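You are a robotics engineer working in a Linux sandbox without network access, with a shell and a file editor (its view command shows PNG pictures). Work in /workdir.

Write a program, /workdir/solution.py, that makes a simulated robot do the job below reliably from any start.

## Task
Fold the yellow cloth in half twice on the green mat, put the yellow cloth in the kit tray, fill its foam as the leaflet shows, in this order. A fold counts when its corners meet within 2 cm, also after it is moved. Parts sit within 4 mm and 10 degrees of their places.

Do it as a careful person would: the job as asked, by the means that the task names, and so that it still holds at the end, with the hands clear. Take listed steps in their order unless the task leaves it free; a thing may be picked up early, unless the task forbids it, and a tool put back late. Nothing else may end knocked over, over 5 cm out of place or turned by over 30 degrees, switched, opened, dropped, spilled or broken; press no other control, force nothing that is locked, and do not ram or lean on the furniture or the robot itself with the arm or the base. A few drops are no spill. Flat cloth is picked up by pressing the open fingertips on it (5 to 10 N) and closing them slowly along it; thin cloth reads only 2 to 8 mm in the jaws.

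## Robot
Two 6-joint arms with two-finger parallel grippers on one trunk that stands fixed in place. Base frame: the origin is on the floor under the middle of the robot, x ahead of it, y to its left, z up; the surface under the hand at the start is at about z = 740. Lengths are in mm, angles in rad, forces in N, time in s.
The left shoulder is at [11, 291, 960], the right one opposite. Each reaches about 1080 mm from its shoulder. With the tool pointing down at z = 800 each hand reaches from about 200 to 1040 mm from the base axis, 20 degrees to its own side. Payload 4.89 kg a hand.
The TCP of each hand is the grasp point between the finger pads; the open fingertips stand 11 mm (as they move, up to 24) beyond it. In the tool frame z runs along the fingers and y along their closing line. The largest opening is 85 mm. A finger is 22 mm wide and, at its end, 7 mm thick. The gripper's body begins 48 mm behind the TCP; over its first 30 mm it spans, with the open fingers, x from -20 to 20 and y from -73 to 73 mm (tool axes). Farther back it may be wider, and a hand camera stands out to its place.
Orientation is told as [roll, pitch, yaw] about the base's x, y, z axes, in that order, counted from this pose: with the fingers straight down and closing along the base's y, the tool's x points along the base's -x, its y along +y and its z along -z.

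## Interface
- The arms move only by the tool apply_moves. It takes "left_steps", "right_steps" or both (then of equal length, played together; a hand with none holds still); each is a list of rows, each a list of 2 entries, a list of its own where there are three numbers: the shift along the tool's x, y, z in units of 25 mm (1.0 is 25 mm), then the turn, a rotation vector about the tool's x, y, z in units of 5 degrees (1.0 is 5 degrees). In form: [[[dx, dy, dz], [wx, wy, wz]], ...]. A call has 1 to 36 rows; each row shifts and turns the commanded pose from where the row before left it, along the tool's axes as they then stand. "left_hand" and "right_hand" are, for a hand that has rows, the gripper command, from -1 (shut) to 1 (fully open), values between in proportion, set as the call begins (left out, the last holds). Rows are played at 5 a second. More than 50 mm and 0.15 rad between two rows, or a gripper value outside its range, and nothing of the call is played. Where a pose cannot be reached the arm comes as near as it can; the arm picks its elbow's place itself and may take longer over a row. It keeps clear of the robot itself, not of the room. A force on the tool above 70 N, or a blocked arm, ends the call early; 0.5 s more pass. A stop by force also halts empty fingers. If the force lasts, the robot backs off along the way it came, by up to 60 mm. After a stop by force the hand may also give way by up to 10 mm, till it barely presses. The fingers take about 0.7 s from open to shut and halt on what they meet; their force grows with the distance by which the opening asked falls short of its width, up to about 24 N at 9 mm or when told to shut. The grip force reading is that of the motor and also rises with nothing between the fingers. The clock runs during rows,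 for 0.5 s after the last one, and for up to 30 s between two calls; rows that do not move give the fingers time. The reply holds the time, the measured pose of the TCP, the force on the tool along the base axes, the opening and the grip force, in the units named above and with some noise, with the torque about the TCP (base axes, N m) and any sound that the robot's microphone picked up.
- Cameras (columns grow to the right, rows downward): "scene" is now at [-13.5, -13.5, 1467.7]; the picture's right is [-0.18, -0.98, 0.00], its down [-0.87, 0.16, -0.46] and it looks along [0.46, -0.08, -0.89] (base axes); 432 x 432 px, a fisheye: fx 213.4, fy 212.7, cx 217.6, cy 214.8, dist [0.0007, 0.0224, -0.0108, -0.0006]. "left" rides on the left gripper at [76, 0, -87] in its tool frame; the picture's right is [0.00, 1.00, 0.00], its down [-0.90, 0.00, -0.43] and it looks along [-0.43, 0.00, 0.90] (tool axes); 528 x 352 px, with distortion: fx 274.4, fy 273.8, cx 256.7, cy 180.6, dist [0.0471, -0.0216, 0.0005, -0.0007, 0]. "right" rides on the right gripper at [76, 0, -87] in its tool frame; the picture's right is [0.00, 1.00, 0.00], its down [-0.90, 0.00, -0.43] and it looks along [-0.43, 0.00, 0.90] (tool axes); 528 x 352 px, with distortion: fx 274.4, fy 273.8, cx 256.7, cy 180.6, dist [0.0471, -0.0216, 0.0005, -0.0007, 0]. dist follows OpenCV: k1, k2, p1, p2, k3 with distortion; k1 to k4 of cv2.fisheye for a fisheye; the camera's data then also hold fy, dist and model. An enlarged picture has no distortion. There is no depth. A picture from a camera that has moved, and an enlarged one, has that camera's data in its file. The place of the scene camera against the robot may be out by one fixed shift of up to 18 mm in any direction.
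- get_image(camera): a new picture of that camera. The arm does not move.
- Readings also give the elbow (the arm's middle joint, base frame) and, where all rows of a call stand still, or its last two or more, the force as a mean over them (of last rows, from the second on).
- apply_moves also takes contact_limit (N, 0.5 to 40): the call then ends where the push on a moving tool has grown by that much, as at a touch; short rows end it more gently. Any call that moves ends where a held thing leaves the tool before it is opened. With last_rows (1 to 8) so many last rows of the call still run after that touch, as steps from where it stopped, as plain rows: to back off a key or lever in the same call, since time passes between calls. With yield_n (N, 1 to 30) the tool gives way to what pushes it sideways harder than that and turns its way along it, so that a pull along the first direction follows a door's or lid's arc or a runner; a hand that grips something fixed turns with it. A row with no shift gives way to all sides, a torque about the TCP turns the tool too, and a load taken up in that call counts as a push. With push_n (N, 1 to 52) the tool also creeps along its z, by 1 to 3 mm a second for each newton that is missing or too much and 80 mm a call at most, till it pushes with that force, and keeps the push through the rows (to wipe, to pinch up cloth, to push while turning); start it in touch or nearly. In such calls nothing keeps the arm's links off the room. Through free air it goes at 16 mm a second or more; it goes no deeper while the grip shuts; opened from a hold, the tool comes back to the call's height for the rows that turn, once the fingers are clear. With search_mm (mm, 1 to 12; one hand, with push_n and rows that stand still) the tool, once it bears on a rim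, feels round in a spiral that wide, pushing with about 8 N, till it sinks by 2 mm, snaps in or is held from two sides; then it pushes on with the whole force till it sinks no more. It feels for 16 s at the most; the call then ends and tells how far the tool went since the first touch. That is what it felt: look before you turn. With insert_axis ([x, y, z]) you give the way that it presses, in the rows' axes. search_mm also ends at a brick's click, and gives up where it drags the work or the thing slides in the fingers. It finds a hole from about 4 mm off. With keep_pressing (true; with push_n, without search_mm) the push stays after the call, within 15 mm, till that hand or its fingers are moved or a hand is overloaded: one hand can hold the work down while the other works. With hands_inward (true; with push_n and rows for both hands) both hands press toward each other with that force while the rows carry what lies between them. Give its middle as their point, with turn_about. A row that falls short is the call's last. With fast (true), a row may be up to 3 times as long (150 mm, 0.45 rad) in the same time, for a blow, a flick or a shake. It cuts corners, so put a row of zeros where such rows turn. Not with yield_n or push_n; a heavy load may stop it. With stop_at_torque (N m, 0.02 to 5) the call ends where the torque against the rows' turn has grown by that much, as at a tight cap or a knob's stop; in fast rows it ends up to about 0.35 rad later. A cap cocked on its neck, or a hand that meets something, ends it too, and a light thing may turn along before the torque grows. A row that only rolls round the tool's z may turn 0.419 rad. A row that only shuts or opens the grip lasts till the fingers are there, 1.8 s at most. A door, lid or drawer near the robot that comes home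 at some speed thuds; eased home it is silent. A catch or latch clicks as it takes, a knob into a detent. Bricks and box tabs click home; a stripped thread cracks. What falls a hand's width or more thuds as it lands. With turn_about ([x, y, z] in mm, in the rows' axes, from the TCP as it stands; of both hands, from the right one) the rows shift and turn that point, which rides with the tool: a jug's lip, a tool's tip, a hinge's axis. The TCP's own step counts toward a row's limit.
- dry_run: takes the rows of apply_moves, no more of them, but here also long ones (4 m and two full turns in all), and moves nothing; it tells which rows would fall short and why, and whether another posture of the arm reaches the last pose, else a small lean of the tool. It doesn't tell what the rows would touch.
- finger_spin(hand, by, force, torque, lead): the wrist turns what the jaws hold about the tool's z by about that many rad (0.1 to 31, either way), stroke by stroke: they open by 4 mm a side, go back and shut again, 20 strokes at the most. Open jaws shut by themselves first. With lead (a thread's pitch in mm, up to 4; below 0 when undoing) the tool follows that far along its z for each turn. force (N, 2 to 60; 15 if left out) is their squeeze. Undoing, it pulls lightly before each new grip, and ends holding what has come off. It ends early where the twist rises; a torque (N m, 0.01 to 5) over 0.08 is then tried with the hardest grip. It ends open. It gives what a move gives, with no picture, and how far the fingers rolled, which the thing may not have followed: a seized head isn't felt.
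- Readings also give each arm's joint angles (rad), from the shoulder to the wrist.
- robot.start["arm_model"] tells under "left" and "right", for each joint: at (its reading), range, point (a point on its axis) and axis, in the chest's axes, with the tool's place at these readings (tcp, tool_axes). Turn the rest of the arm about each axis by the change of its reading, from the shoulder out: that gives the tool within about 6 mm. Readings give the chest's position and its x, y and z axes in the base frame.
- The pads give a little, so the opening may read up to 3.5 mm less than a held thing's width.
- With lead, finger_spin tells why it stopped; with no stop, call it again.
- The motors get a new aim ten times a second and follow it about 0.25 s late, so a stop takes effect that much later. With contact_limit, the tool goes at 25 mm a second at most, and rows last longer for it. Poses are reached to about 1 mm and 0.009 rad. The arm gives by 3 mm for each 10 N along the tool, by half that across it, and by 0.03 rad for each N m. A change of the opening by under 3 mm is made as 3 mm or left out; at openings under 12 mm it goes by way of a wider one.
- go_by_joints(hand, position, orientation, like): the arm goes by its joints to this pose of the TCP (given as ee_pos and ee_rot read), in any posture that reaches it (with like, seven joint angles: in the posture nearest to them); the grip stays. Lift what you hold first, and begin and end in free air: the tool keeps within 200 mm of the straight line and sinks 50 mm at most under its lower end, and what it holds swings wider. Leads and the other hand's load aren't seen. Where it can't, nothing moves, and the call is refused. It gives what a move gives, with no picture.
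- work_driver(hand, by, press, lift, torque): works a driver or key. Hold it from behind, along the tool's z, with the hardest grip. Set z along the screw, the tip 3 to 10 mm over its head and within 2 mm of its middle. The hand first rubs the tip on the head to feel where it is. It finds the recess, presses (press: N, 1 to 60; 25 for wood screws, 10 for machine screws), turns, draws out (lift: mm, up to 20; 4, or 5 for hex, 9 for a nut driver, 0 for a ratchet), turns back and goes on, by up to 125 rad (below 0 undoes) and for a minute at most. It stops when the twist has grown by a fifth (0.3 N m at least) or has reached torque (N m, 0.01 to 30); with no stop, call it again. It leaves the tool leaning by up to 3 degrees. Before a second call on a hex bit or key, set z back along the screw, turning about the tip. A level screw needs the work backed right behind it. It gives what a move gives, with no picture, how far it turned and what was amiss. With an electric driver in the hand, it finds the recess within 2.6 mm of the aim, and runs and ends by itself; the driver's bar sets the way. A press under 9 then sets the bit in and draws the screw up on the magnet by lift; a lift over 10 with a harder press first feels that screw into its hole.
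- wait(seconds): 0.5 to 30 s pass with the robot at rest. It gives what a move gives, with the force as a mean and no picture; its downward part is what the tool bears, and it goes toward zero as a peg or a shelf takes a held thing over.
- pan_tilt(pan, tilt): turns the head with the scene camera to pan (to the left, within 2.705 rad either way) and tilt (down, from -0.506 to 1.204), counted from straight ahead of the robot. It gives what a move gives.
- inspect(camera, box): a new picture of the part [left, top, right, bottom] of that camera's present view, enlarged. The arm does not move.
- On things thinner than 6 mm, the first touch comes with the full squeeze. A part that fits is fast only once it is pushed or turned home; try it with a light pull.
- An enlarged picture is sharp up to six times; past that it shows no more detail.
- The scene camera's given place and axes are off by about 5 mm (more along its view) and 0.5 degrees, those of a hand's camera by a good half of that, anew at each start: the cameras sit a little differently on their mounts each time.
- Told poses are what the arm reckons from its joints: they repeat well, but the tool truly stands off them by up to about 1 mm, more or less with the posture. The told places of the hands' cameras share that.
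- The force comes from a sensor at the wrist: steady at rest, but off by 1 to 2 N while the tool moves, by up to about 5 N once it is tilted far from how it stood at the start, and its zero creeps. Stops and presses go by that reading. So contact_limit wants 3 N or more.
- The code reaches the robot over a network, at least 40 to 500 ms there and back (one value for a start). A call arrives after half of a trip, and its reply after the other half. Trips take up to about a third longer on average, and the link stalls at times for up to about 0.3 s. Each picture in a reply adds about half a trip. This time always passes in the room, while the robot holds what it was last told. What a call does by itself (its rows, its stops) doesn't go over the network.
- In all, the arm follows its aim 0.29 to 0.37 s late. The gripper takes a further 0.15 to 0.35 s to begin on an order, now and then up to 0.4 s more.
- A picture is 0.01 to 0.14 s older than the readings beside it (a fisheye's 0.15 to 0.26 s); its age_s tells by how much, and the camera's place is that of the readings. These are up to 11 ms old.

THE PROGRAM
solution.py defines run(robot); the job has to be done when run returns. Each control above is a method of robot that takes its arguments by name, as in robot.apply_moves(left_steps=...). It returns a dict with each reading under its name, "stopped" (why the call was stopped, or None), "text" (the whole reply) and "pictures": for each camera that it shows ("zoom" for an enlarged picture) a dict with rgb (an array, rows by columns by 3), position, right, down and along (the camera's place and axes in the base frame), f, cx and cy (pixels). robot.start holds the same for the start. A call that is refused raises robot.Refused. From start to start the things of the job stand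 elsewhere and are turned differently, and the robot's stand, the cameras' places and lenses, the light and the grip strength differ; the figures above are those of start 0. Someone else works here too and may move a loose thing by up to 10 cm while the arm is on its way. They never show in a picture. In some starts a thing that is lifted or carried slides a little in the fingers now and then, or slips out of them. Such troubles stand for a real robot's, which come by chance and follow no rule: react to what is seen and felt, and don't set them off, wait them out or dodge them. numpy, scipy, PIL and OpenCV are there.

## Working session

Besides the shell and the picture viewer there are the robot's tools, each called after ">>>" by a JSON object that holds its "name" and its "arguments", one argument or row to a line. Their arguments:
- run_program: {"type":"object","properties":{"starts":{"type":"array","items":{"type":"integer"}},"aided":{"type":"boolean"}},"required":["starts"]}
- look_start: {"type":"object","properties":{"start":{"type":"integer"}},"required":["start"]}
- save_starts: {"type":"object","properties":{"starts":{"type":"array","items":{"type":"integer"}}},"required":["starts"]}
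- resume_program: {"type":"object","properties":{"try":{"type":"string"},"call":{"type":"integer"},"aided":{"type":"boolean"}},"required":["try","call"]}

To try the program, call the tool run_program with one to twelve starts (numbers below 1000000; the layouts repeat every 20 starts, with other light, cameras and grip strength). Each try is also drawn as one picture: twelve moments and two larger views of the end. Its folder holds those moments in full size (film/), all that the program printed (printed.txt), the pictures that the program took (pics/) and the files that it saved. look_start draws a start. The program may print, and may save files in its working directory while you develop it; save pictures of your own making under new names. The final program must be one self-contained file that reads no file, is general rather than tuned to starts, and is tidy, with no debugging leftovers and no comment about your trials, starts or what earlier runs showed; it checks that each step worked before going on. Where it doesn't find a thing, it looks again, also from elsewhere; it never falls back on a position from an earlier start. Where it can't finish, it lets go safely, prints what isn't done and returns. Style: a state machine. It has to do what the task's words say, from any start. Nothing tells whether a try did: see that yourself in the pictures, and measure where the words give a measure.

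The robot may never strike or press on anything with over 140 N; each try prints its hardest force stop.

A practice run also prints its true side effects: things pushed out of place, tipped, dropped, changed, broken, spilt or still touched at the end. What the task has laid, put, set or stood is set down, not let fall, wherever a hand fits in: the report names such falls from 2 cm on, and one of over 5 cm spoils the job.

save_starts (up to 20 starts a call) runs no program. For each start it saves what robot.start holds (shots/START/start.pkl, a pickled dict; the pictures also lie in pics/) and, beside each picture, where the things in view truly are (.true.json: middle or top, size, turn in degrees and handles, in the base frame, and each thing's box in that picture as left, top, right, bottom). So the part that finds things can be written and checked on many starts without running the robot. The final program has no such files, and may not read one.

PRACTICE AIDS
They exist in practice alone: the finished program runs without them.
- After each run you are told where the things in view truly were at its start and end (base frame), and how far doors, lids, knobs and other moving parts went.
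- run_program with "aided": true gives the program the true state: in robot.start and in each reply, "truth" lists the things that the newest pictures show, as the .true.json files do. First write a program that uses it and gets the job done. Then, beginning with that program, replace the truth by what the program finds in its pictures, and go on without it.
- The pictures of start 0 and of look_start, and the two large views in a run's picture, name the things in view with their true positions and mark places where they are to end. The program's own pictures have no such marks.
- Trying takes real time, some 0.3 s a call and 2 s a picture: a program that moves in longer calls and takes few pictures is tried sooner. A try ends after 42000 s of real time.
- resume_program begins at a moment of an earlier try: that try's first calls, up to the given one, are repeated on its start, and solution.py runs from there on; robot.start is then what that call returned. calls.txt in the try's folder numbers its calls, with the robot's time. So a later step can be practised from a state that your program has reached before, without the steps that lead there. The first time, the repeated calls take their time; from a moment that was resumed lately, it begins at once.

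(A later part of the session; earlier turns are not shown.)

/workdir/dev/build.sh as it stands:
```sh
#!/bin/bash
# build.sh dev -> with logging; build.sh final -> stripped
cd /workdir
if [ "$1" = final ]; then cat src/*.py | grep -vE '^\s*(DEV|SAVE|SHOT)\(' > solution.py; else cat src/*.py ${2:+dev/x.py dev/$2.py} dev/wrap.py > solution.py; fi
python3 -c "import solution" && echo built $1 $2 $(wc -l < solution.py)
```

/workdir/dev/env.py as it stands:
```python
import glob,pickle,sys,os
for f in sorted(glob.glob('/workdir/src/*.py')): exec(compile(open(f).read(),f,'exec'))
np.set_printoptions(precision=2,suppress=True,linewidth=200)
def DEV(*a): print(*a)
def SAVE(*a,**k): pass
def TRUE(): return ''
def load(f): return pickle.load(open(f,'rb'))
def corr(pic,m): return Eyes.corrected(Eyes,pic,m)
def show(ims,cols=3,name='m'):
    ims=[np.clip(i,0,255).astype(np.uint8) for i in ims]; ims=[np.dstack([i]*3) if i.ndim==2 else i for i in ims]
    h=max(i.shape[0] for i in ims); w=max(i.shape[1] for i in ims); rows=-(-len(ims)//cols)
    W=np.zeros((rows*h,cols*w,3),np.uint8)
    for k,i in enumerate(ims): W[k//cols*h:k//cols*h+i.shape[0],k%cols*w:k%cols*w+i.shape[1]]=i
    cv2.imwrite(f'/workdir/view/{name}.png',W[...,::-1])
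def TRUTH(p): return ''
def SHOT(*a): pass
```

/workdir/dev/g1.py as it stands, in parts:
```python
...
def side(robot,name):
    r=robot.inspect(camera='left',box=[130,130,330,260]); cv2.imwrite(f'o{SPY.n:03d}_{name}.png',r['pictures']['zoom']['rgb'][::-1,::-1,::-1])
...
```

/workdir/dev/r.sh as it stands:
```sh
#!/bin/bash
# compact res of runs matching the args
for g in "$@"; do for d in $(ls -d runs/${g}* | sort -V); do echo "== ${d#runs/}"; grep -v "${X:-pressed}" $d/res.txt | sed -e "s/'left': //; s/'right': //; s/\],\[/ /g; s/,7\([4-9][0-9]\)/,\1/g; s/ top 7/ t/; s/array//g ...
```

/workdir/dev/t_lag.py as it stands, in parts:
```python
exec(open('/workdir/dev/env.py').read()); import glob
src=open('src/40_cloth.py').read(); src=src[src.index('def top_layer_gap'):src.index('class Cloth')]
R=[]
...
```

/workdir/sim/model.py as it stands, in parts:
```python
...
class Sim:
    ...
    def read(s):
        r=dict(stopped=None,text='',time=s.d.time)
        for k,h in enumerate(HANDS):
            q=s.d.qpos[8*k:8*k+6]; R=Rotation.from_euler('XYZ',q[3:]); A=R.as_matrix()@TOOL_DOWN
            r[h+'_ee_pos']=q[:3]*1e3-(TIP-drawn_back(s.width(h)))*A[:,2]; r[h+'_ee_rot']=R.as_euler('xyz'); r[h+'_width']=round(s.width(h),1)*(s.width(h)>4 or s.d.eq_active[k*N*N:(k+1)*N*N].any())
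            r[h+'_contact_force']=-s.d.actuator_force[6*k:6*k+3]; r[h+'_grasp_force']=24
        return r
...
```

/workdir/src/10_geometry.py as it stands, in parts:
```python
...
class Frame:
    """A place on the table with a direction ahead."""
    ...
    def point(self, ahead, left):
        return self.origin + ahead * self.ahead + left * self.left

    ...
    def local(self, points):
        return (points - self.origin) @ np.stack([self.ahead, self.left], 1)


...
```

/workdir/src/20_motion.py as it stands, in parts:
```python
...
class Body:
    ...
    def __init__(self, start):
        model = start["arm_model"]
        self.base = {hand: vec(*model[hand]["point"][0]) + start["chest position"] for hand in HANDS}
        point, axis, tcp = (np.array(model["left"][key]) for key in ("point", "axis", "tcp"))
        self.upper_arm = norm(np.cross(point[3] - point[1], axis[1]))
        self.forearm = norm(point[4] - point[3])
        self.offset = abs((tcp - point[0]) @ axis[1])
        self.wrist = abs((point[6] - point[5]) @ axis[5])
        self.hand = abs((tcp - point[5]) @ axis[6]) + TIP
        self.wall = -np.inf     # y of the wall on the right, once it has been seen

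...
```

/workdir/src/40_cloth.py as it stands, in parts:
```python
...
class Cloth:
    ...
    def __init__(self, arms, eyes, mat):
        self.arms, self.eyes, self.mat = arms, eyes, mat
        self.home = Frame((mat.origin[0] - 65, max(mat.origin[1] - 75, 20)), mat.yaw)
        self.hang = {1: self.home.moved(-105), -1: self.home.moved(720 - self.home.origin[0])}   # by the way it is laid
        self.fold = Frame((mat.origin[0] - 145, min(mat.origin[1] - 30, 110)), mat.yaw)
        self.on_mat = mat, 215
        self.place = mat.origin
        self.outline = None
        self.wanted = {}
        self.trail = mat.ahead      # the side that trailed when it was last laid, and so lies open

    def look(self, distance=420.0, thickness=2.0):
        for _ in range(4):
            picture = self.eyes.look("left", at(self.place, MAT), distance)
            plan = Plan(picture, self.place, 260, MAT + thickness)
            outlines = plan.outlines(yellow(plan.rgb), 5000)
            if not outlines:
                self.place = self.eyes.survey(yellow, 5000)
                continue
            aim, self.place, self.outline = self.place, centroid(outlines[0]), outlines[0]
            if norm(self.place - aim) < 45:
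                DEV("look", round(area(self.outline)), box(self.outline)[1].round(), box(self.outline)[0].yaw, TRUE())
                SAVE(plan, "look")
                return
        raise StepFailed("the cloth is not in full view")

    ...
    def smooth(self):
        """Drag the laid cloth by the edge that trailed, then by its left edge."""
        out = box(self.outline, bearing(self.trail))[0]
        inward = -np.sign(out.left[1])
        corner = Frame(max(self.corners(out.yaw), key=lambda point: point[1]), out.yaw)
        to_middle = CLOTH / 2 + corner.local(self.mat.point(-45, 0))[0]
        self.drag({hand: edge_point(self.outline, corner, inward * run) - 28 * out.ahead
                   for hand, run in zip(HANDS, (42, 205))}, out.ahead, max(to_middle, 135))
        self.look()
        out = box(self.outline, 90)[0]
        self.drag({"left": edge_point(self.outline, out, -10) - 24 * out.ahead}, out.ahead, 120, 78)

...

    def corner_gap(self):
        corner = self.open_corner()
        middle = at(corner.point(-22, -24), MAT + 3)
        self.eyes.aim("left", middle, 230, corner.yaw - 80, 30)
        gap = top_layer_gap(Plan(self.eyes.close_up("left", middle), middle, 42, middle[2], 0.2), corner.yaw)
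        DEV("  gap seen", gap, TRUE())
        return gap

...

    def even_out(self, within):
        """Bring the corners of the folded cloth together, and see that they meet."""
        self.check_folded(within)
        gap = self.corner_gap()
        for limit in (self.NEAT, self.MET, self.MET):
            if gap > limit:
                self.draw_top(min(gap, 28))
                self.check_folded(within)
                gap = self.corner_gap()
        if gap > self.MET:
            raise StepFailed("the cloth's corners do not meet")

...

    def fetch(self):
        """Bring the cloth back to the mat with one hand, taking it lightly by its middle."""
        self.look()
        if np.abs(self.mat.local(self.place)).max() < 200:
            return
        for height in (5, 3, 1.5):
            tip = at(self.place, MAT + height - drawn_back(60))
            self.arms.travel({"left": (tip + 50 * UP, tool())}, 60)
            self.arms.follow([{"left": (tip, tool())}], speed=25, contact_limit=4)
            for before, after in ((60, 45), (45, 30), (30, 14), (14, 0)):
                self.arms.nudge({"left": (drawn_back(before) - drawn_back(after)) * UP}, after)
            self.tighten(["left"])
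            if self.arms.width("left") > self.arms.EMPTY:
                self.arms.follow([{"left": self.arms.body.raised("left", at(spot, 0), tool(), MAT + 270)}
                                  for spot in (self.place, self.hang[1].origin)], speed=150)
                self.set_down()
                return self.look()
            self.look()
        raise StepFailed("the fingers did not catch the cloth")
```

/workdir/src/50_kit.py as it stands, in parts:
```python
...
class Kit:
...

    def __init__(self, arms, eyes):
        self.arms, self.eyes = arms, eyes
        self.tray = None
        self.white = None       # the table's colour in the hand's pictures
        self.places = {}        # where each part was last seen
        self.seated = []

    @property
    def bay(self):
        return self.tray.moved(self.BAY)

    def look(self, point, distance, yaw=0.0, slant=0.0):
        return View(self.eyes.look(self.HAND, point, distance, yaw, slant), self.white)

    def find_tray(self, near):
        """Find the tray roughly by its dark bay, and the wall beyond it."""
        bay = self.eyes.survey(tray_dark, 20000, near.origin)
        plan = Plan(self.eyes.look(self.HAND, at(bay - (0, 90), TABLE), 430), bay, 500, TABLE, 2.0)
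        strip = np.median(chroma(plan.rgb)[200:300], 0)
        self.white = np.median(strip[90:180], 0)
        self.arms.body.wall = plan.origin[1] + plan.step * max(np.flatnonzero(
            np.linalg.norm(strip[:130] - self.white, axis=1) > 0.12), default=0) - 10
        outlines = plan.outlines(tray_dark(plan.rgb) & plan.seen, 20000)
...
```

```bash
cd /workdir && python3 - <<'E'
import re
p='src/40_cloth.py'; s=open(p).read()
s=s.replace("""        self.home = Frame((mat.origin[0] - 65, max(mat.origin[1] - 75, 20)), mat.yaw)
""","""        self.home = Frame((min(mat.origin[0] - 65, 675), max(mat.origin[1] - 75, 20)), mat.yaw)
""")
s=s.replace("corner.local(self.mat.point(-45, 0))[0]","corner.local(self.home.point(20, 0))[0]")
s=s.replace('''    def look(self, distance=420.0, thickness=2.0):
        for _ in range(4):
            picture = self.eyes.look("left", at''','''    @property
    def hand(self):
        """The hand on the cloth's side."""
        return "left" if self.place[1] > -110 else "right"

    def look(self, distance=420.0, thickness=2.0):
        for _ in range(4):
            picture = self.eyes.look(self.hand, at''')
a=s.index("    def corner_gap"); b=s.index("    def even_out")
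s=s[:a]+s[a:b].replace('"left"','self.hand')+s[b:]
a=s.index("    def fetch")
s=s[:a]+s[a:].replace('"left"','self.hand')
open(p,'w').write(s)
E
timeout 500 python3 dev/t_cloth.py
```

```text
675 80
  place [-90.  60.]
  place [-25.  60.]
                                      ~~~~~~~^^
  File "/workdir/src/40_cloth.py", line 470, in fetch
    self.arms.follow([{self.hand: self.arms.body.raised(self.hand, at(spot, 0), tool(), MAT + 270)}
    ~~~~~~~~~~~~~~~~^^^^^^^^^^^^^^^^^^^^^^^^^^^^^^^^^^^^^^^^^^^^^^^^^^^^^^^^^^^^^^^^^^^^^^^^^^^^^^^
                      for spot in (self.place, self.hang[1].origin)], speed=150)
                      ^^^^^^^^^^^^^^^^^^^^^^^^^^^^^^^^^^^^^^^^^^^^^^^^^^^^^^^^^^
  File "/workdir/src/20_motion.py", line 162, in follow
    raise StepFailed("the arms have no room")
StepFailed: the arms have no room

675 180
  place [-90.  45.]
  place [-25.  45.]
775 80
  place [-125.   60.]
  place [-60.  60.]
775 180
  place [-125.   45.]
  place [-60.  45.]
```

```bash
cd /workdir && python3 - <<'E'
p='src/40_cloth.py'; s=open(p).read()
s=s.replace('''"""Bring the cloth back to the mat with one hand, taking it lightly by its middle."""''','''"""Bring the cloth back to the mat if it is at the tray, taking it lightly by its middle."""''')
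s=s.replace("if np.abs(self.mat.local(self.place)).max() < 200:","if self.mat.local(self.place)[1] > -230:")
s=s.replace("for height in (5, 3, 1.5):","for height in (6, 3.5, 2):")
open(p,'w').write(s)
E
dev/build.sh dev
```

```text
built dev 1568
```

>>> {"name": "run_program", "arguments": {
  "starts": [0,4,5,10,11,13,14,15],
  "aided": true
}}

```text
start 0: the program ran to its end; ended at 920 s after 484 calls; force stops 1, the hardest at 94 N; side effects: none; picture: runs/152_start0/film.png
truly, at the start (base frame, mm): yellow cloth middle [771.0, 245.0, 759.0], its own corners [[745.0, 285.0, 748.0], [690.0, 237.0, 745.0], [881.0, 188.0, 745.0], [884.0, 318.0, 745.0]], 31% lying open; green mat top [775.0, 180.0, 744.0], turned 90.0 degrees; kit tray top [680.0, -190.0, 744.0], turned -90.0 degrees; blue spray bottle middle [791.0, -335.0, 789.0], turned -42.0 degrees; red primer bottle middle [868.0, -366.0, 774.0], turned -27.0 degrees; green wax tube middle [481.0, -212.0, 780.0], turned 6.0 degrees; pocket squeegee middle [609.0, -345.0, 789.0], turned -90.0 degrees; felt block middle [708.0, -438.0, 770.0], turned 129.0 degrees; kit tray middle [730.0, -190.0, 755.0], turned -90.0 degrees
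truly, at the end (base frame, mm): yellow cloth middle [672.0, -195.0, 748.0], its own corners [[741.0, -127.0, 745.0], [744.0, -137.0, 750.0], [741.0, -125.0, 748.0], [741.0, -123.0, 746.0]], 27% lying open; green mat top [775.0, 180.0, 744.0], turned 90.0 degrees; kit tray top [680.0, -190.0, 744.0], turned -90.0 degrees; blue spray bottle middle [853.0, -127.0, 793.0], turned -42.0 degrees; red primer bottle middle [852.0, -189.0, 778.0], turned 32.0 degrees; green wax tube middle [853.0, -249.0, 784.0], turned -24.0 degrees; pocket squeegee middle [801.0, -141.0, 789.0], turned 90.0 degrees; felt block middle [803.0, -238.0, 774.0], turned 90.0 degrees; kit tray middle [730.0, -190.0, 755.0], turned -90.0 degrees; wax tin middle [530.0, 735.0, 748.0], turned -100.0 degrees; red pack middle [435.0, 745.0, 748.0], turned -87.0 degrees; brush middle [630.0, 745.0, 749.0], turned -96.0 degrees
spread: a pose is out of reach
spread: the cloth does not lie open yet
spread: the cloth does not lie open yet
The kit is packed.

start 4: the program ran to its end; ended at 1332 s after 657 calls; force stops 3, the hardest at 93 N; side effects: none; picture: runs/152_start4/film.png
truly, at the start (base frame, mm): yellow cloth middle [736.0, 213.0, 761.0], its own corners [[699.0, 258.0, 745.0], [664.0, 195.0, 745.0], [850.0, 216.0, 745.0], [798.0, 338.0, 745.0]], 30% lying open; green mat top [675.0, 180.0, 744.0], turned 90.0 degrees; kit tray top [580.0, -190.0, 744.0], turned -90.0 degrees; blue spray bottle middle [733.0, -427.0, 789.0], turned -82.0 degrees; red primer bottle middle [759.0, -358.0, 774.0], turned 19.0 degrees; green wax tube middle [562.0, -344.0, 780.0], turned -133.0 degrees; pocket squeegee middle [509.0, -345.0, 789.0], turned -90.0 degrees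; felt block middle [659.0, -347.0, 770.0], turned -109.0 degrees; kit tray middle [630.0, -190.0, 755.0], turned -90.0 degrees
truly, at the end (base frame, mm): yellow cloth middle [571.0, -198.0, 748.0], its own corners [[637.0, -127.0, 745.0], [641.0, -144.0, 751.0], [639.0, -125.0, 752.0], [640.0, -127.0, 746.0]], 25% lying open; green mat top [675.0, 180.0, 744.0], turned 90.0 degrees; kit tray top [580.0, -190.0, 744.0], turned -90.0 degrees; blue spray bottle middle [752.0, -128.0, 793.0], turned -37.0 degrees; red primer bottle middle [753.0, -190.0, 778.0], turned -40.0 degrees; green wax tube middle [753.0, -250.0, 784.0], turned -162.0 degrees; pocket squeegee middle [702.0, -141.0, 789.0], turned 90.0 degrees; felt block middle [702.0, -238.0, 774.0], turned -91.0 degrees; kit tray middle [630.0, -190.0, 755.0], turned -90.0 degrees; cleaning kit leaflet middle [911.0, -305.0, 873.0], turned -86.0 degrees; brush middle [530.0, 745.0, 749.0], turned -96.0 degrees; wax tin middle [430.0, 735.0, 748.0], turned -100.0 degrees
spread: the cloth does not lie open yet
spread: the cloth does not lie open yet
spread: the cloth does not lie open yet
spread: the cloth does not lie open yet
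spread: the cloth does not lie open yet
spread: the cloth does not lie open yet
The kit is packed.

start 5: the program ran to its end; ended at 1873 s after 1039 calls; force stops 6, the hardest at 108 N; side effects: none; picture: runs/152_start5/film.png
truly, at the start (base frame, mm): yellow cloth middle [641.0, 194.0, 760.0], its own corners [[595.0, 226.0, 758.0], [568.0, 159.0, 745.0], [759.0, 144.0, 745.0], [742.0, 298.0, 747.0]], 32% lying open; green mat top [675.0, 180.0, 744.0], turned 90.0 degrees; kit tray top [580.0, -190.0, 744.0], turned -90.0 degrees; blue spray bottle middle [681.0, -410.0, 789.0], turned -118.0 degrees; red primer bottle middle [617.0, -355.0, 774.0], turned 105.0 degrees; green wax tube middle [765.0, -371.0, 780.0], turned 141.0 degrees; pocket squeegee middle [509.0, -345.0, 789.0], turned -90.0 degrees; felt block middle [578.0, -460.0, 770.0], turned -22.0 degrees; kit tray middle [630.0, -190.0, 755.0], turned -90.0 degrees
truly, at the end (base frame, mm): yellow cloth middle [682.0, 178.0, 754.0], its own corners [[767.0, 66.0, 745.0], [738.0, 344.0, 762.0], [700.0, 255.0, 757.0], [567.0, 67.0, 756.0]], 45% lying open; green mat top [675.0, 180.0, 744.0], turned 90.0 degrees; kit tray top [580.0, -190.0, 744.0], turned -90.0 degrees; blue spray bottle middle [681.0, -410.0, 789.0], turned -118.0 degrees; red primer bottle middle [617.0, -355.0, 774.0], turned 105.0 degrees; green wax tube middle [765.0, -371.0, 780.0], turned 141.0 degrees; pocket squeegee middle [509.0, -345.0, 789.0], turned -90.0 degrees; felt block middle [578.0, -460.0, 770.0], turned -22.0 degrees; kit tray middle [630.0, -190.0, 755.0], turned -90.0 degrees; cleaning kit leaflet middle [919.0, -301.0, 873.0], turned -91.0 degrees; brush middle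 [530.0, 745.0, 749.0], turned -96.0 degrees; wax tin middle [430.0, 735.0, 748.0], turned -100.0 degrees
stow: the cloth is not in its place
spread: the arms have no room
spread: the cloth does not lie open yet
spread: the cloth does not lie open yet
stow: the cloth is not in its place
spread: the arms have no room
spread: the cloth does not lie open yet
spread: the cloth does not lie open yet
spread: the cloth does not lie open yet
spread: the cloth does not lie open yet
spread: the cloth does not lie open yet
spread: the cloth does not lie open yet
spread: the cloth does not lie open yet
spread: the cloth does not lie open yet
spread: the cloth does not lie open yet
spread: stopped in row 1 (left hand): the force on the tool passed its limit at 86 N (the readings are from after the stop); the commanded pose is now the measured one
Not done: the cloth is opened
Not done: the cloth is folded once
Not done: the cloth is folded twice
Not done: the cloth is in the tray
Not done: the foam is filled
Not done: the kit is checked
Not in the foam: blue spray bottle
Not in the foam: red primer bottle
Not in the foam: green wax tube
Not in the foam: pocket squeegee
Not in the foam: felt block

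start 10: the program ran to its end; ended at 801 s after 415 calls; force stops 0; side effects: none; picture: runs/152_start10/film.png
truly, at the start (base frame, mm): yellow cloth middle [765.0, 160.0, 759.0], its own corners [[732.0, 224.0, 764.0], [683.0, 152.0, 745.0], [863.0, 86.0, 745.0], [898.0, 235.0, 745.0]], 36% lying open; green mat top [725.0, 130.0, 744.0], turned 90.0 degrees; kit tray top [630.0, -240.0, 744.0], turned -90.0 degrees; blue spray bottle middle [762.0, -516.0, 789.0], turned 160.0 degrees; red primer bottle middle [791.0, -411.0, 774.0], turned -31.0 degrees; green wax tube middle [669.0, -463.0, 780.0], turned -139.0 degrees; pocket squeegee middle [559.0, -395.0, 789.0], turned -90.0 degrees; felt block middle [852.0, -409.0, 770.0], turned 109.0 degrees; kit tray middle [680.0, -240.0, 755.0], turned -90.0 degrees
truly, at the end (base frame, mm): yellow cloth middle [619.0, -247.0, 748.0], its own corners [[689.0, -184.0, 745.0], [688.0, -188.0, 750.0], [692.0, -175.0, 745.0], [687.0, -181.0, 745.0]], 26% lying open; green mat top [725.0, 130.0, 744.0], turned 90.0 degrees; kit tray top [630.0, -240.0, 744.0], turned -90.0 degrees; blue spray bottle middle [762.0, -516.0, 789.0], turned 160.0 degrees; red primer bottle middle [791.0, -411.0, 774.0], turned -31.0 degrees; green wax tube middle [669.0, -463.0, 780.0], turned -139.0 degrees; pocket squeegee middle [559.0, -395.0, 789.0], turned -90.0 degrees; felt block middle [852.0, -409.0, 770.0], turned 109.0 degrees; kit tray middle [680.0, -240.0, 755.0], turned -90.0 degrees; wax tin middle [480.0, 685.0, 748.0], turned -100.0 degrees; brush middle [580.0, 695.0, 749.0], turned -96.0 degrees; red pack middle [385.0, 695.0, 748.0], turned -87.0 degrees
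fill: the arms have no room
fill: the arms have no room
fill: the arms have no room
fill: the arms have no room
fill: the arms have no room
fill: the arms have no room
fill: the arms have no room
fill: the arms have no room
fill: the arms have no room
fill: the arms have no room
fill: the arms have no room
fill: the arms have no room
Not done: the foam is filled
Not done: the kit is checked
Not in the foam: blue spray bottle
Not in the foam: red primer bottle
Not in the foam: green wax tube
Not in the foam: pocket squeegee
Not in the foam: felt block

start 11: the program ran to its end; ended at 824 s after 455 calls; force stops 0; side effects: none; picture: runs/152_start11/film.png
truly, at the start (base frame, mm): yellow cloth middle [712.0, 268.0, 760.0], its own corners [[697.0, 321.0, 745.0], [642.0, 253.0, 745.0], [825.0, 234.0, 745.0], [802.0, 373.0, 745.0]], 31% lying open; green mat top [725.0, 180.0, 744.0], turned 90.0 degrees; kit tray top [630.0, -190.0, 744.0], turned -90.0 degrees; blue spray bottle middle [753.0, -392.0, 789.0], turned 173.0 degrees; red primer bottle middle [735.0, -325.0, 774.0], turned 180.0 degrees; green wax tube middle [492.0, -222.0, 780.0], turned -61.0 degrees; pocket squeegee middle [559.0, -345.0, 789.0], turned -90.0 degrees; felt block middle [501.0, -461.0, 770.0], turned -5.0 degrees; kit tray middle [680.0, -190.0, 755.0], turned -90.0 degrees
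truly, at the end (base frame, mm): yellow cloth middle [620.0, -195.0, 748.0], its own corners [[692.0, -128.0, 745.0], [690.0, -138.0, 750.0], [692.0, -127.0, 747.0], [689.0, -127.0, 746.0]], 26% lying open; green mat top [725.0, 180.0, 744.0], turned 90.0 degrees; kit tray top [630.0, -189.0, 744.0], turned -90.0 degrees; blue spray bottle middle [802.0, -126.0, 793.0], turned 173.0 degrees; red primer bottle middle [802.0, -189.0, 778.0], turned -129.0 degrees; green wax tube middle [801.0, -249.0, 784.0], turned -34.0 degrees; pocket squeegee middle [749.0, -140.0, 789.0], turned 90.0 degrees; felt block middle [501.0, -461.0, 770.0], turned -5.0 degrees; kit tray middle [680.0, -189.0, 755.0], turned -90.0 degrees; wax tin middle [480.0, 735.0, 748.0], turned -100.0 degrees; brush middle [580.0, 745.0, 749.0], turned -96.0 degrees
fill: the arm has no room to carry the felt block
fill: the arm has no room to carry the felt block
fill: the arm has no room to carry the felt block
fill: the arm has no room to carry the felt block
fill: the arm has no room to carry the felt block
fill: the arm has no room to carry the felt block
fill: the arm has no room to carry the felt block
fill: the arm has no room to carry the felt block
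fill: the arm has no room to carry the felt block
fill: the arm has no room to carry the felt block
fill: the arm has no room to carry the felt block
fill: the arm has no room to carry the felt block
Not done: the foam is filled
Not done: the kit is checked
Not in the foam: felt block

start 13: the program ran to its end; ended at 868 s after 448 calls; force stops 1, the hardest at 94 N; side effects: none; picture: runs/152_start13/film.png
truly, at the start (base frame, mm): yellow cloth middle [730.0, 157.0, 758.0], its own corners [[719.0, 199.0, 748.0], [652.0, 179.0, 745.0], [799.0, 52.0, 746.0], [872.0, 191.0, 746.0]], 34% lying open; kit tray top [630.0, -190.0, 744.0], turned -90.0 degrees; blue spray bottle middle [454.0, -323.0, 789.0], turned 55.0 degrees; red primer bottle middle [794.0, -337.0, 774.0], turned -56.0 degrees; green wax tube middle [622.0, -387.0, 780.0], turned 159.0 degrees; pocket squeegee middle [559.0, -345.0, 789.0], turned -90.0 degrees; felt block middle [703.0, -481.0, 770.0], turned -176.0 degrees; kit tray middle [680.0, -190.0, 755.0], turned -90.0 degrees; cleaning kit leaflet middle [976.0, -302.0, 873.0], turned -92.0 degrees
truly, at the end (base frame, mm): yellow cloth middle [621.0, -193.0, 748.0], its own corners [[690.0, -127.0, 745.0], [690.0, -132.0, 755.0], [690.0, -121.0, 750.0], [689.0, -120.0, 745.0]], 27% lying open; green mat top [725.0, 180.0, 744.0], turned 90.0 degrees; kit tray top [630.0, -190.0, 744.0], turned -90.0 degrees; blue spray bottle middle [801.0, -128.0, 793.0], turned 54.0 degrees; red primer bottle middle [801.0, -189.0, 778.0], turned -115.0 degrees; green wax tube middle [801.0, -250.0, 784.0], turned 130.0 degrees; pocket squeegee middle [755.0, -141.0, 789.0], turned -90.0 degrees; felt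 block middle [752.0, -239.0, 774.0], turned -90.0 degrees; kit tray middle [680.0, -190.0, 755.0], turned -90.0 degrees; wax tin middle [480.0, 735.0, 748.0], turned -100.0 degrees; brush middle [580.0, 745.0, 749.0], turned -96.0 degrees
spread: the cloth does not lie open yet
spread: the cloth does not lie open yet
The kit is packed.

start 14: the program ran to its end; ended at 648 s after 324 calls; force stops 0; side effects: none; picture: runs/152_start14/film.png
truly, at the start (base frame, mm): yellow cloth middle [714.0, 109.0, 760.0], its own corners [[697.0, 148.0, 745.0], [634.0, 105.0, 745.0], [799.0, 46.0, 745.0], [840.0, 180.0, 751.0]], 30% lying open; kit tray top [580.0, -290.0, 744.0], turned -90.0 degrees; blue spray bottle middle [605.0, -432.0, 789.0], turned -65.0 degrees; red primer bottle middle [592.0, -530.0, 774.0], turned -5.0 degrees; green wax tube middle [385.0, -352.0, 780.0], turned -111.0 degrees; pocket squeegee middle [509.0, -445.0, 789.0], turned -90.0 degrees; felt block middle [701.0, -470.0, 770.0], turned -167.0 degrees; kit tray middle [630.0, -290.0, 755.0], turned -90.0 degrees
truly, at the end (base frame, mm): yellow cloth middle [572.0, -292.0, 748.0], its own corners [[643.0, -222.0, 745.0], [641.0, -231.0, 749.0], [639.0, -218.0, 750.0], [640.0, -216.0, 745.0]], 27% lying open; green mat top [675.0, 80.0, 744.0], turned 90.0 degrees; kit tray top [580.0, -290.0, 744.0], turned -90.0 degrees; blue spray bottle middle [751.0, -228.0, 793.0], turned -63.0 degrees; green wax tube middle [752.0, -349.0, 784.0], turned -142.0 degrees; pocket squeegee middle [705.0, -240.0, 789.0], turned -90.0 degrees; felt block middle [703.0, -338.0, 774.0], turned -90.0 degrees; kit tray middle [630.0, -289.0, 755.0], turned -90.0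 degrees; brush middle [530.0, 645.0, 749.0], turned -96.0 degrees; wax tin middle [430.0, 635.0, 748.0], turned -100.0 degrees; red pack middle [335.0, 645.0, 748.0], turned -87.0 degrees; cleaning kit leaflet middle [908.0, -405.0, 873.0], turned -90.0 degrees
The kit is packed.

start 15: the program ran to its end; ended at 633 s after 324 calls; force stops 0; side effects: none; picture: runs/152_start15/film.png
truly, at the start (base frame, mm): yellow cloth middle [758.0, 174.0, 758.0], its own corners [[750.0, 235.0, 745.0], [679.0, 204.0, 745.0], [842.0, 91.0, 745.0], [882.0, 226.0, 746.0]], 36% lying open; green mat top [725.0, 80.0, 744.0], turned 90.0 degrees; kit tray top [630.0, -290.0, 744.0], turned -90.0 degrees; blue spray bottle middle [612.0, -525.0, 789.0], turned -91.0 degrees; red primer bottle middle [650.0, -459.0, 774.0], turned -43.0 degrees; green wax tube middle [695.0, -547.0, 780.0], turned 94.0 degrees; pocket squeegee middle [559.0, -445.0, 789.0], turned -90.0 degrees; felt block middle [394.0, -405.0, 770.0], turned -21.0 degrees; kit tray middle [680.0, -290.0, 755.0], turned -90.0 degrees; cleaning kit leaflet middle [961.0, -400.0, 873.0], turned -93.0 degrees
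truly, at the end (base frame, mm): yellow cloth middle [620.0, -292.0, 748.0], its own corners [[692.0, -220.0, 745.0], [681.0, -224.0, 751.0], [680.0, -215.0, 751.0], [689.0, -216.0, 746.0]], 27% lying open; green mat top [725.0, 80.0, 744.0], turned 90.0 degrees; kit tray top [630.0, -290.0, 744.0], turned -90.0 degrees; blue spray bottle middle [802.0, -227.0, 793.0], turned -91.0 degrees; green wax tube middle [802.0, -351.0, 784.0], turned 152.0 degrees; pocket squeegee middle [752.0, -241.0, 789.0], turned 90.0 degrees; felt block middle [752.0, -338.0, 774.0], turned -90.0 degrees; kit tray middle [680.0, -290.0, 755.0], turned -90.0 degrees; wax tin middle [480.0, 635.0, 748.0], turned -100.0 degrees; brush middle [580.0, 645.0, 749.0], turned -96.0 degrees; red pack middle [385.0, 645.0, 748.0], turned -87.0 degrees; mailer right inner wall middle [440.0, 746.0, 741.0], turned to 0.0 degrees (shut 90.0, open 0.0)
truly, parts that move: mailer right inner wall turns from 90 (shut) to 0 (open) degrees: 0 at the start, 0 to 0 on the way, 0 at the end
The kit is packed.
```

```bash
cd /workdir && for d in runs/152_*; do echo == $d; grep -B3 "passed its limit" $d/log.txt | grep -v "^--" | cut -c1-150; done; X='pressed\|tray\|find\|took\|down\|move\|check\|survey\|calib' dev/r.sh 152_start0 152_start13 | cut -c1-120
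```

```text
== runs/152_start0
171 t=319.1 r=798 spread>smooth>drag  {left_steps: 18, right_steps: 18, push_n: 7}
     l [613.5, 207.1, 769.7] [0.1 0.3 0.1] F[-0.7, 0.2, 0.8] w29.9 g0.1
     r [615.4, 46.5, 768.9] [0.  0.  0.1] F[-2.0, -0.1, 5.6] w30.4 g0.6
     STOP stopped in row 4 (left hand): the force on the tool passed its limit at 94 N (the readings are from after the stop); the commanded pose is n
== runs/152_start10
== runs/152_start11
== runs/152_start13
141 t=263.3 r=659 spread>smooth>drag  {left_steps: 19, right_steps: 19, push_n: 7}
     l [603.3, 197.0, 769.0] [ 0.1  0.3 -9.3] F[0.4, 0.6, 3.1] w30.4 g0.1
     r [599.3, 35.3, 770.5] [ 0.2  0.  -9.2] F[-0.5, -0.2, -0.1] w29.6 g0.1
     STOP stopped in row 5 (left hand): the force on the tool passed its limit at 94 N (the readings are from after the stop); the commanded pose is n
== runs/152_start14
== runs/152_start15
== runs/152_start4
118 t=231.6 r=589 spread>smooth>drag  {left_steps: 15, right_steps: 15, push_n: 7}
     l [644.9, 205.5, 768.8] [0.  0.3 2. ] F[-1.4, 0.3, 5.2] w28.5 g3.9
     r [655.3, 44.2, 768.8] [0.  0.  1.8] F[0.7, 0.1, 3.1] w29.6 g0.3
     STOP stopped in row 8 (left hand): the force on the tool passed its limit at 93 N (the readings are from after the stop); the commanded pose is n
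227 t=456.0 r=1121 spread>smooth>drag  {left_steps: 15, right_steps: 15, push_n: 7}
     l [613.4, 208.7, 769.3] [0.  0.4 2.2] F[-0.3, 0.8, 0.7] w28.0 g0.3
     r [618.5, 47.5, 768.8] [-0.1 -0.1  2.4] F[0.8, 0.0, 2.6] w30.1 g0.3
     STOP stopped in row 5 (left hand): the force on the tool passed its limit at 86 N (the readings are from after the stop); the commanded pose is n
339 t=674.3 r=1496 spread>smooth>drag  {left_steps: 15, right_steps: 15, push_n: 7}
     l [608.7, 209.9, 769.0] [0.2 0.4 0.4] F[0.0, 1.1, 2.0] w30.4 g0.1
     r [616.1, 47.7, 768.9] [0.1 0.  0.9] F[-0.5, 0.3, 2.8] w30.1 g0.3
     STOP stopped in row 5 (left hand): the force on the tool passed its limit at 83 N (the readings are from after the stop); the commanded pose is n
== runs/152_start5
332 t=607.9 r=1578 spread>smooth>drag  {left_steps: 15, right_steps: 15, push_n: 7}
     l [636.1, 207.1, 769.1] [ 0.   0.  -0.2] F[-1.4, -0.5, 3.9] w28.8 g3.0
     r [639.6, 44.6, 768.6] [-0.1  0.5 -0.1] F[-5.5, 0.7, 8.4] w30.4 g0.6
     STOP stopped in row 6 (left hand): the force on the tool passed its limit at 99 N (the readings are from after the stop); the commanded pose is n
619 t=1155.1 r=2845 spread>smooth>drag  {left_steps: 15, right_steps: 15, push_n: 7}
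     l [624.2, 205.9, 769.4] [0.  0.4 0.5] F[-0.2, -0.1, 1.2] w30.4 g0.4
     r [631.4, 44.7, 768.6] [0.  0.1 0.2] F[-4.5, 0.7, 7.0] w30.7 g0.1
     STOP stopped in row 5 (left hand): the force on the tool passed its limit at 108 N (the readings are from after the stop); the commanded pose is 
727 t=1338.8 r=3159 spread>smooth>drag  {left_steps: 14, right_steps: 14, push_n: 7}
     l [633.9, 196.1, 769.5] [ 0.2  0.5 -2.3] F[0.0, -0.4, 1.0] w30.1 g0.0
     r [629.6, 34.4, 768.8] [ 0.   0.1 -2.4] F[-0.8, 0.2, 1.2] w30.1 g0.3
     STOP stopped in row 5 (left hand): the force on the tool passed its limit at 92 N (the readings are from after the stop); the commanded pose is n
836 t=1523.6 r=3448 spread>smooth>drag  {left_steps: 14, right_steps: 14, push_n: 7}
     l [634.0, 194.8, 769.1] [ 0.2  0.5 -2.6] F[-0.8, -0.8, 2.6] w30.4 g0.6
     r [630.2, 31.5, 768.5] [ 0.   0.2 -2. ] F[-11.2, 0.4, 18.2] w30.1 g0.5
     STOP stopped in row 5 (left hand): the force on the tool passed its limit at 101 N (the readings are from after the stop); the commanded pose is 
942 t=1703.2 r=3695 spread>smooth>drag  {left_steps: 14, right_steps: 14, push_n: 7}
     l [642.3, 197.8, 769.1] [ 0.   0.4 -1.6] F[-0.6, -0.8, 1.7] w30.1 g0.0
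     r [637.7, 34.9, 768.9] [-0.1  0.  -1.6] F[-0.4, 0.2, 0.8] w29.4 g0.1
     STOP stopped in row 5 (left hand): the force on the tool passed its limit at 92 N (the readings are from after the stop); the commanded pose is n
     C [[767,68,748],[768,352,745],[506,365,745],[521,80,756]] top 759 sp 395
1032 t=1858.4 r=3998 pinch>close>tighten  {right_steps: 1, right_hand: -0.93}
     r [553.8, 83.1, 770.9] [-0.1 -0.1 89. ] F[0.1, 0.2, 1.9] w3.8 g6.3
     STOP stopped in row 1 (left hand): the force on the tool passed its limit at 86 N (the readings are from after the stop); the commanded pose is n
     C [[767,68,748],[768,352,745],[507,366,745],[518,83,757]] top 760 sp 395
## FAIL spread stopped in row 1 (left hand): the force on the tool passed its limit at 86 N (the readings are from after the stop); the commanded pose
== 152_start0
33 mat 793.2 179.7 0.0
39 STATE spread 745,285,48 690,237,45 881,188,45 884,318,45 t92 sp 210
45 look 27547 225. 161. -8.3 745,285,48 690,237,45 881,188,45 884,318,45 t92 sp 210
45 diagonals 236.6 218.2
57 take 5.3, 24.3 734,276,61 690,237,45 881,188,45 883,318,45 t89 sp 209
63 look 27368 248. 167. 0.0 589,224,57 537,183,41 738,184,45 732,299,45 t90 sp 227
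78 take 2.3, 23.3, 2.3, 24.1 587,227,54 535,181,41 731,173,46 711,294,47 t84 sp 209
80 gap 232 1.0 2.3, 2.3 586,220,97 553,-38,804 591,-1,993 579,230,1004 top 1046 sp 335
83 FAIL spread a pose is out of reach
83 STATE release 659,236,45 661,-53,45 858,-10,46 902,210,45 t66 sp 357
85 STATE spread 659,236,45 661,-53,45 858,-10,46 902,210,45 t66 sp 357
91 look 71019 262. 296. -0.46205902099609375 659,236,45 661,-53,45 858,-10,46 902,210,45 t66 sp 357
91 diagonals 383.8 357.8
105 take 2.3, 23.9, 4.4, 2.7 675,235,45 689,-54,45 852,-7,45 899,208,46 t64 sp 336
107 gap 240 1.0 2.3, 3.2 567,213,843 560,-21,875 569,32,982 592,218,976 top 1047 sp 261
113 look 57621 215. 289. 2.8 699,228,45 725,-48,45 838,30,48 823,229,45 t65 sp 294
121 dragged 4.5, -0.7, 6.6, 6. , 0.2, 8.4 553,221,41 587,-50,45 819,23,45 822,226,53 t73 sp 363
125 look 74389 283. 287. 4.8 549,219,41 586,-50,45 819,23,45 822,226,53 t74 sp 363
133 dragged 1. , -5.3, 7.1 538,322,41 568,38,41 833,71,51 826,321,56 t71 sp 387
137 look 80083 292. 302. 4.8 538,322,41 568,38,41 833,71,52 826,321,56 t71 sp 387
137 diagonals 388.6 386.6
137 FAIL spread the cloth does not lie open yet
137 STATE release 538,322,41 568,38,41 833,71,52 826,321,56 t71 sp 387
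139 STATE spread 538,322,41 568,38,41 833,71,52 826,321,56 t71 sp 387
142 look 80053 292. 301. 4.7 538,322,41 568,38,41 833,71,52 826,321,56 t71 sp 387
142 diagonals 388.5 385.8
156 take 3.2, 2.4, 2.3, 23.9 547,321,53 580,38,45 831,79,49 809,330,60 t70 sp 373
158 gap 278 -1.0 2.3, 2.3 722,254,988 726,-33,994 725,-35,817 752,242,817 top 1045 sp 336
164 look 69540 241. 300. 0.2640339732170105 439,253,41 434,-33,50 622,-40,51 617,245,61 t61 sp 346
171 dragged -0.7, 0.2, 0.8, -2. , -0.1, 5.6 444,247,41 455,-42,42 646,-39,51 629,246,60 t60 sp 350
181 look 69264 242. 301. 1.8 444,247,41 455,-42,42 646,-39,51 629,247,60 t60 sp 350
190 dragged -1.6, -3. , 7.2 441,346,41 438,57,44 629,55,52 616,339,58 t58 sp 347
194 look 69238 240. 302. 0.0 441,346,41 437,57,44 629,55,52 621,341,56 t56 sp 347
194 diagonals 367.7 377.6
194 FAIL spread the cloth does not lie open yet
194 STATE release 441,346,41 437,57,44 629,55,52 621,341,56 t56 sp 347
196 STATE spread 441,346,41 437,57,44 629,55,52 621,341,56 t56 sp 347
199 look 69182 241. 302. -0.19689178466796875 441,346,41 437,57,44 629,55,52 621,341,56 t56 sp 347
199 diagonals 367.5 377.8
215 take 2.3, 23.9, 2.3, 23.9 442,346,41 438,57,42 607,55,49 598,341,55 t59 sp 335
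217 gap 277 1.0 2.3, 2.3 576,250,96 575,-31,800 579,-42,1007 594,248,1015 top 1046 sp 360
223 look 76491 261. 305. -1.7 659,256,45 652,-35,45 865,-44,45 876,251,45 t59 sp 364
231 dragged 0.6, -0.6, 0.5, 1.3, -0.2, 1.2 531,260,41 535,-21,41 813,-41,46 826,245,45 t49 sp 412
235 look 87320 300. 301. -2.0 531,261,41 535,-21,41 813,-41,47 826,245,45 t49 sp 413
244 dragged 0.3, -6.5, 7.6 534,374,41 524,85,41 804,63,47 830,354,45 t52 sp 412
248 look 87280 296. 305. -3.8 535,374,41 524,85,41 804,63,47 830,354,45 t52 sp 411
248 diagonals 405.4 408.6
248 STATE fold_once 535,374,41 524,85,41 804,63,47 830,354,45 t52 sp 411
261 take 2.3, 23.7, 2.1, 23.6 551,376,41 534,87,41 797,67,47 817,358,45 t65 sp 395
264 hangs 2.3, 2.1 895,253,57 879,-26,60 884,-30,63 896,254,62 top 903 sp 284
265 laid 782,258,45 778,-30,53 780,-31,57 781,257,48 t67 sp 289
265 STATE fold_twice 782,258,45 778,-30,53 780,-31,57 781,257,48 t67 sp 289
278 met 3.9, 2.1 781,258,45 781,245,47 778,216,50 779,258,47 t70 sp 42
284 zipped 3.9, 2.3 780,259,45 780,244,47 776,216,49 778,258,47 t71 sp 43
287 hangs 3.9, 2.3 896,260,60 900,253,70 902,248,63 900,260,61 top 906 sp 14
288 laid 775,260,45 771,251,48 777,248,48 775,260,47 t74 sp 13
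299 look 22878 157. 153. -1.7 775,260,45 773,251,48 777,248,48 774,261,47 t67 sp 13
303 gap seen 11.2 775,260,45 773,251,48 777,248,48 774,261,47 t67 sp 13
303 STATE stow 775,260,45 773,251,48 777,248,48 774,261,47 t67 sp 13
309 look 22887 157. 154. -1.8 775,260,45 773,251,48 777,248,48 774,261,47 t67 sp 13
326 shut 3.9, 2.1 775,260,45 774,251,48 778,249,47 774,261,47 t67 sp 13
328 behind 0.0 1.0 3.7, 2.1
330 hangs 3.7, 2.1 865,-131,92 874,-132,805 871,-126,800 868,-125,97 top 939 sp 16
339 look 22835 155. 153. -1.1 741,-127,45 744,-137,50 741,-125,48 741,-123,46 t60 sp 15
343 gap seen 2.5 741,-127,45 744,-137,50 741,-125,48 741,-123,46 t60 sp 15
343 STATE fill 741,-127,45 744,-137,50 741,-125,48 741,-123,46 t60 sp 15
477 look 22857 155. 153. -1.0 741,-127,45 744,-137,50 741,-125,48 741,-123,46 t60 sp 15
481 gap seen 2.4 741,-127,45 744,-137,50 741,-125,48 741,-123,46 t60 sp 15
== 152_start13
36 mat 722.4 179.9 0.0
42 STATE spread 719,199,48 652,179,45 799,52,46 872,191,46 t92 sp 220
45 look 30482 248. 161. -19.0 719,199,48 652,179,45 799,52,46 872,191,46 t92 sp 220
45 diagonals 245.0 225.0
59 take 2.9, 3.8, 3.2, 32.6 718,200,48 652,179,45 797,66,45 859,207,54 t97 sp 209
61 gap 222 1.0 2.9, 3.2 574,208,99 491,20,828 558,-16,1015 554,233,1003 top 1049 sp 312
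67 look 55662 256. 268. 7.3 638,205,46 696,73,57 900,-20,45 845,231,45 t71 sp 345
75 dragged 5.4, 0.7, 6.2, 4.9, 1.6, 7.4 507,181,42 552,37,65 826,-25,50 799,242,45 t71 sp 380
79 look 64607 297. 272. 8.5 504,199,41 542,52,68 812,-23,50 785,245,45 t73 sp 380
88 dragged 0.5, -6. , 7.6 478,300,41 522,153,63 785,58,56 771,348,45 t69 sp 391
92 look 70251 295. 300. 7.4 478,300,41 522,153,63 785,58,56 771,348,45 t69 sp 391
92 diagonals 349.5 392.7
92 FAIL spread the cloth does not lie open yet
92 STATE release 478,300,41 522,153,63 785,58,56 771,348,45 t69 sp 391
94 STATE spread 478,300,41 522,153,63 785,58,56 771,348,45 t69 sp 391
97 look 70112 294. 299. 7.4 478,300,41 522,153,63 785,58,56 771,348,45 t69 sp 391
97 diagonals 348.7 390.3
113 take 0.0, 26.4, 3.5, 5.3 472,293,41 538,144,67 770,61,50 758,352,45 t79 sp 378
126 take 2.3, 33.1 474,292,41 538,143,67 772,67,55 734,357,45 t80 sp 374
128 gap 227 -1.0 2.0, 3.2 714,217,974 677,11,1039 724,-18,836 727,245,827 top 1065 sp 320
134 look 58308 264. 287. -9.1 455,216,41 342,31,42 583,-41,51 607,242,45 t74 sp 339
141 dragged 0.4, 0.6, 3.1, -0.5, -0.2, -0.1 456,216,41 361,15,66 615,-42,58 611,241,45 t75 sp 338
151 look 61123 276. 285. -4.1 456,216,41 361,15,66 615,-42,58 611,241,45 t76 sp 338
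160 dragged -0.3, -3.5, 5.2 459,321,41 370,96,41 641,66,58 617,357,45 t63 sp 359
164 look 66818 271. 301. 2.8 459,321,41 370,96,41 641,66,57 617,357,45 t63 sp 359
164 diagonals 364.3 361.0
164 FAIL spread the cloth does not lie open yet
164 STATE release 459,321,41 370,96,41 641,66,57 617,357,45 t63 sp 359
166 STATE spread 459,321,41 370,96,41 641,66,57 617,357,45 t63 sp 359
169 look 66798 270. 301. 3.2 459,321,41 370,96,41 641,66,57 617,357,45 t63 sp 359
169 diagonals 363.8 360.1
182 take 2.3, 32.7, 10.4, 29.7 462,324,41 380,90,41 626,64,52 597,355,45 t60 sp 343
184 gap 276 1.0 2.3, 9.9 565,235,98 542,-38,813 561,-39,1004 556,256,1003 top 1047 sp 350
190 look 73323 258. 303. 2.6 639,241,45 660,-48,45 846,-39,45 850,255,45 t59 sp 358
200 dragged 5.5, -0.2, 6.8, 5. , 0.9, 7.6 507,236,42 533,-55,45 823,-36,46 802,253,45 t52 sp 417
204 look 87217 300. 298. 4.0 506,236,44 528,-52,45 819,-36,46 801,253,45 t53 sp 415
213 dragged 0.7, -4.6, 6.6 499,349,41 521,57,43 806,71,47 794,364,45 t52 sp 414
217 look 86973 295. 303. 3.0 499,349,41 521,58,43 806,71,48 794,364,45 t52 sp 414
217 diagonals 406.4 410.0
217 STATE fold_once 499,349,41 521,58,43 806,71,48 794,364,45 t52 sp 414
228 take 2.3, 32.7, 2.0, 32.7 514,352,45 531,62,45 796,73,46 781,365,45 t61 sp 397
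231 hangs 2.3, 2.0 821,256,58 797,-22,56 819,-31,59 823,258,64 top 902 sp 289
232 laid 711,257,45 706,-33,53 712,-34,54 710,258,46 t66 sp 292
232 STATE fold_twice 711,257,45 706,-33,53 712,-34,54 710,258,46 t66 sp 292
245 met 4.9, 2.0 711,257,45 711,249,53 710,257,49 710,258,46 t72 sp 11
251 zipped 3.5, 2.0 711,257,45 710,249,54 709,257,49 710,258,46 t69 sp 12
254 hangs 3.5, 2.0 818,256,55 832,253,68 828,259,62 820,256,54 top 904 sp 19
255 laid 710,257,45 704,253,52 706,259,48 711,257,46 t76 sp 10
266 look 22606 153. 151. 0.0 710,257,45 705,252,53 706,259,49 711,257,46 t66 sp 11
270 gap seen 7.8 710,257,45 705,252,53 706,259,49 711,257,46 t66 sp 11
270 STATE stow 710,257,45 705,252,53 706,259,49 711,257,46 t66 sp 11
276 look 22582 153. 151. 0.0 710,257,45 705,252,53 706,259,49 711,257,46 t66 sp 11
291 shut 3.5, 2.0 710,257,45 706,252,53 707,259,49 711,257,46 t65 sp 10
293 behind 0.0 1.0 3.5, 2.0
295 hangs 3.5, 2.0 812,-129,92 830,-126,811 827,-117,805 812,-118,800 top 938 sp 26
304 look 22652 152. 153. 0.0 691,-127,45 691,-132,55 690,-121,50 690,-120,45 t61 sp 16
308 gap seen 1.9 691,-127,45 691,-132,55 690,-121,50 690,-120,45 t61 sp 16
308 STATE fill 691,-127,45 691,-132,55 690,-121,50 690,-120,45 t61 sp 16
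441 look 22660 152. 153. 0.0 690,-127,45 690,-132,55 690,-121,50 689,-120,45 t61 sp 16
445 gap seen 2.0 690,-127,45 690,-132,55 690,-121,50 689,-120,45 t61 sp 16
```

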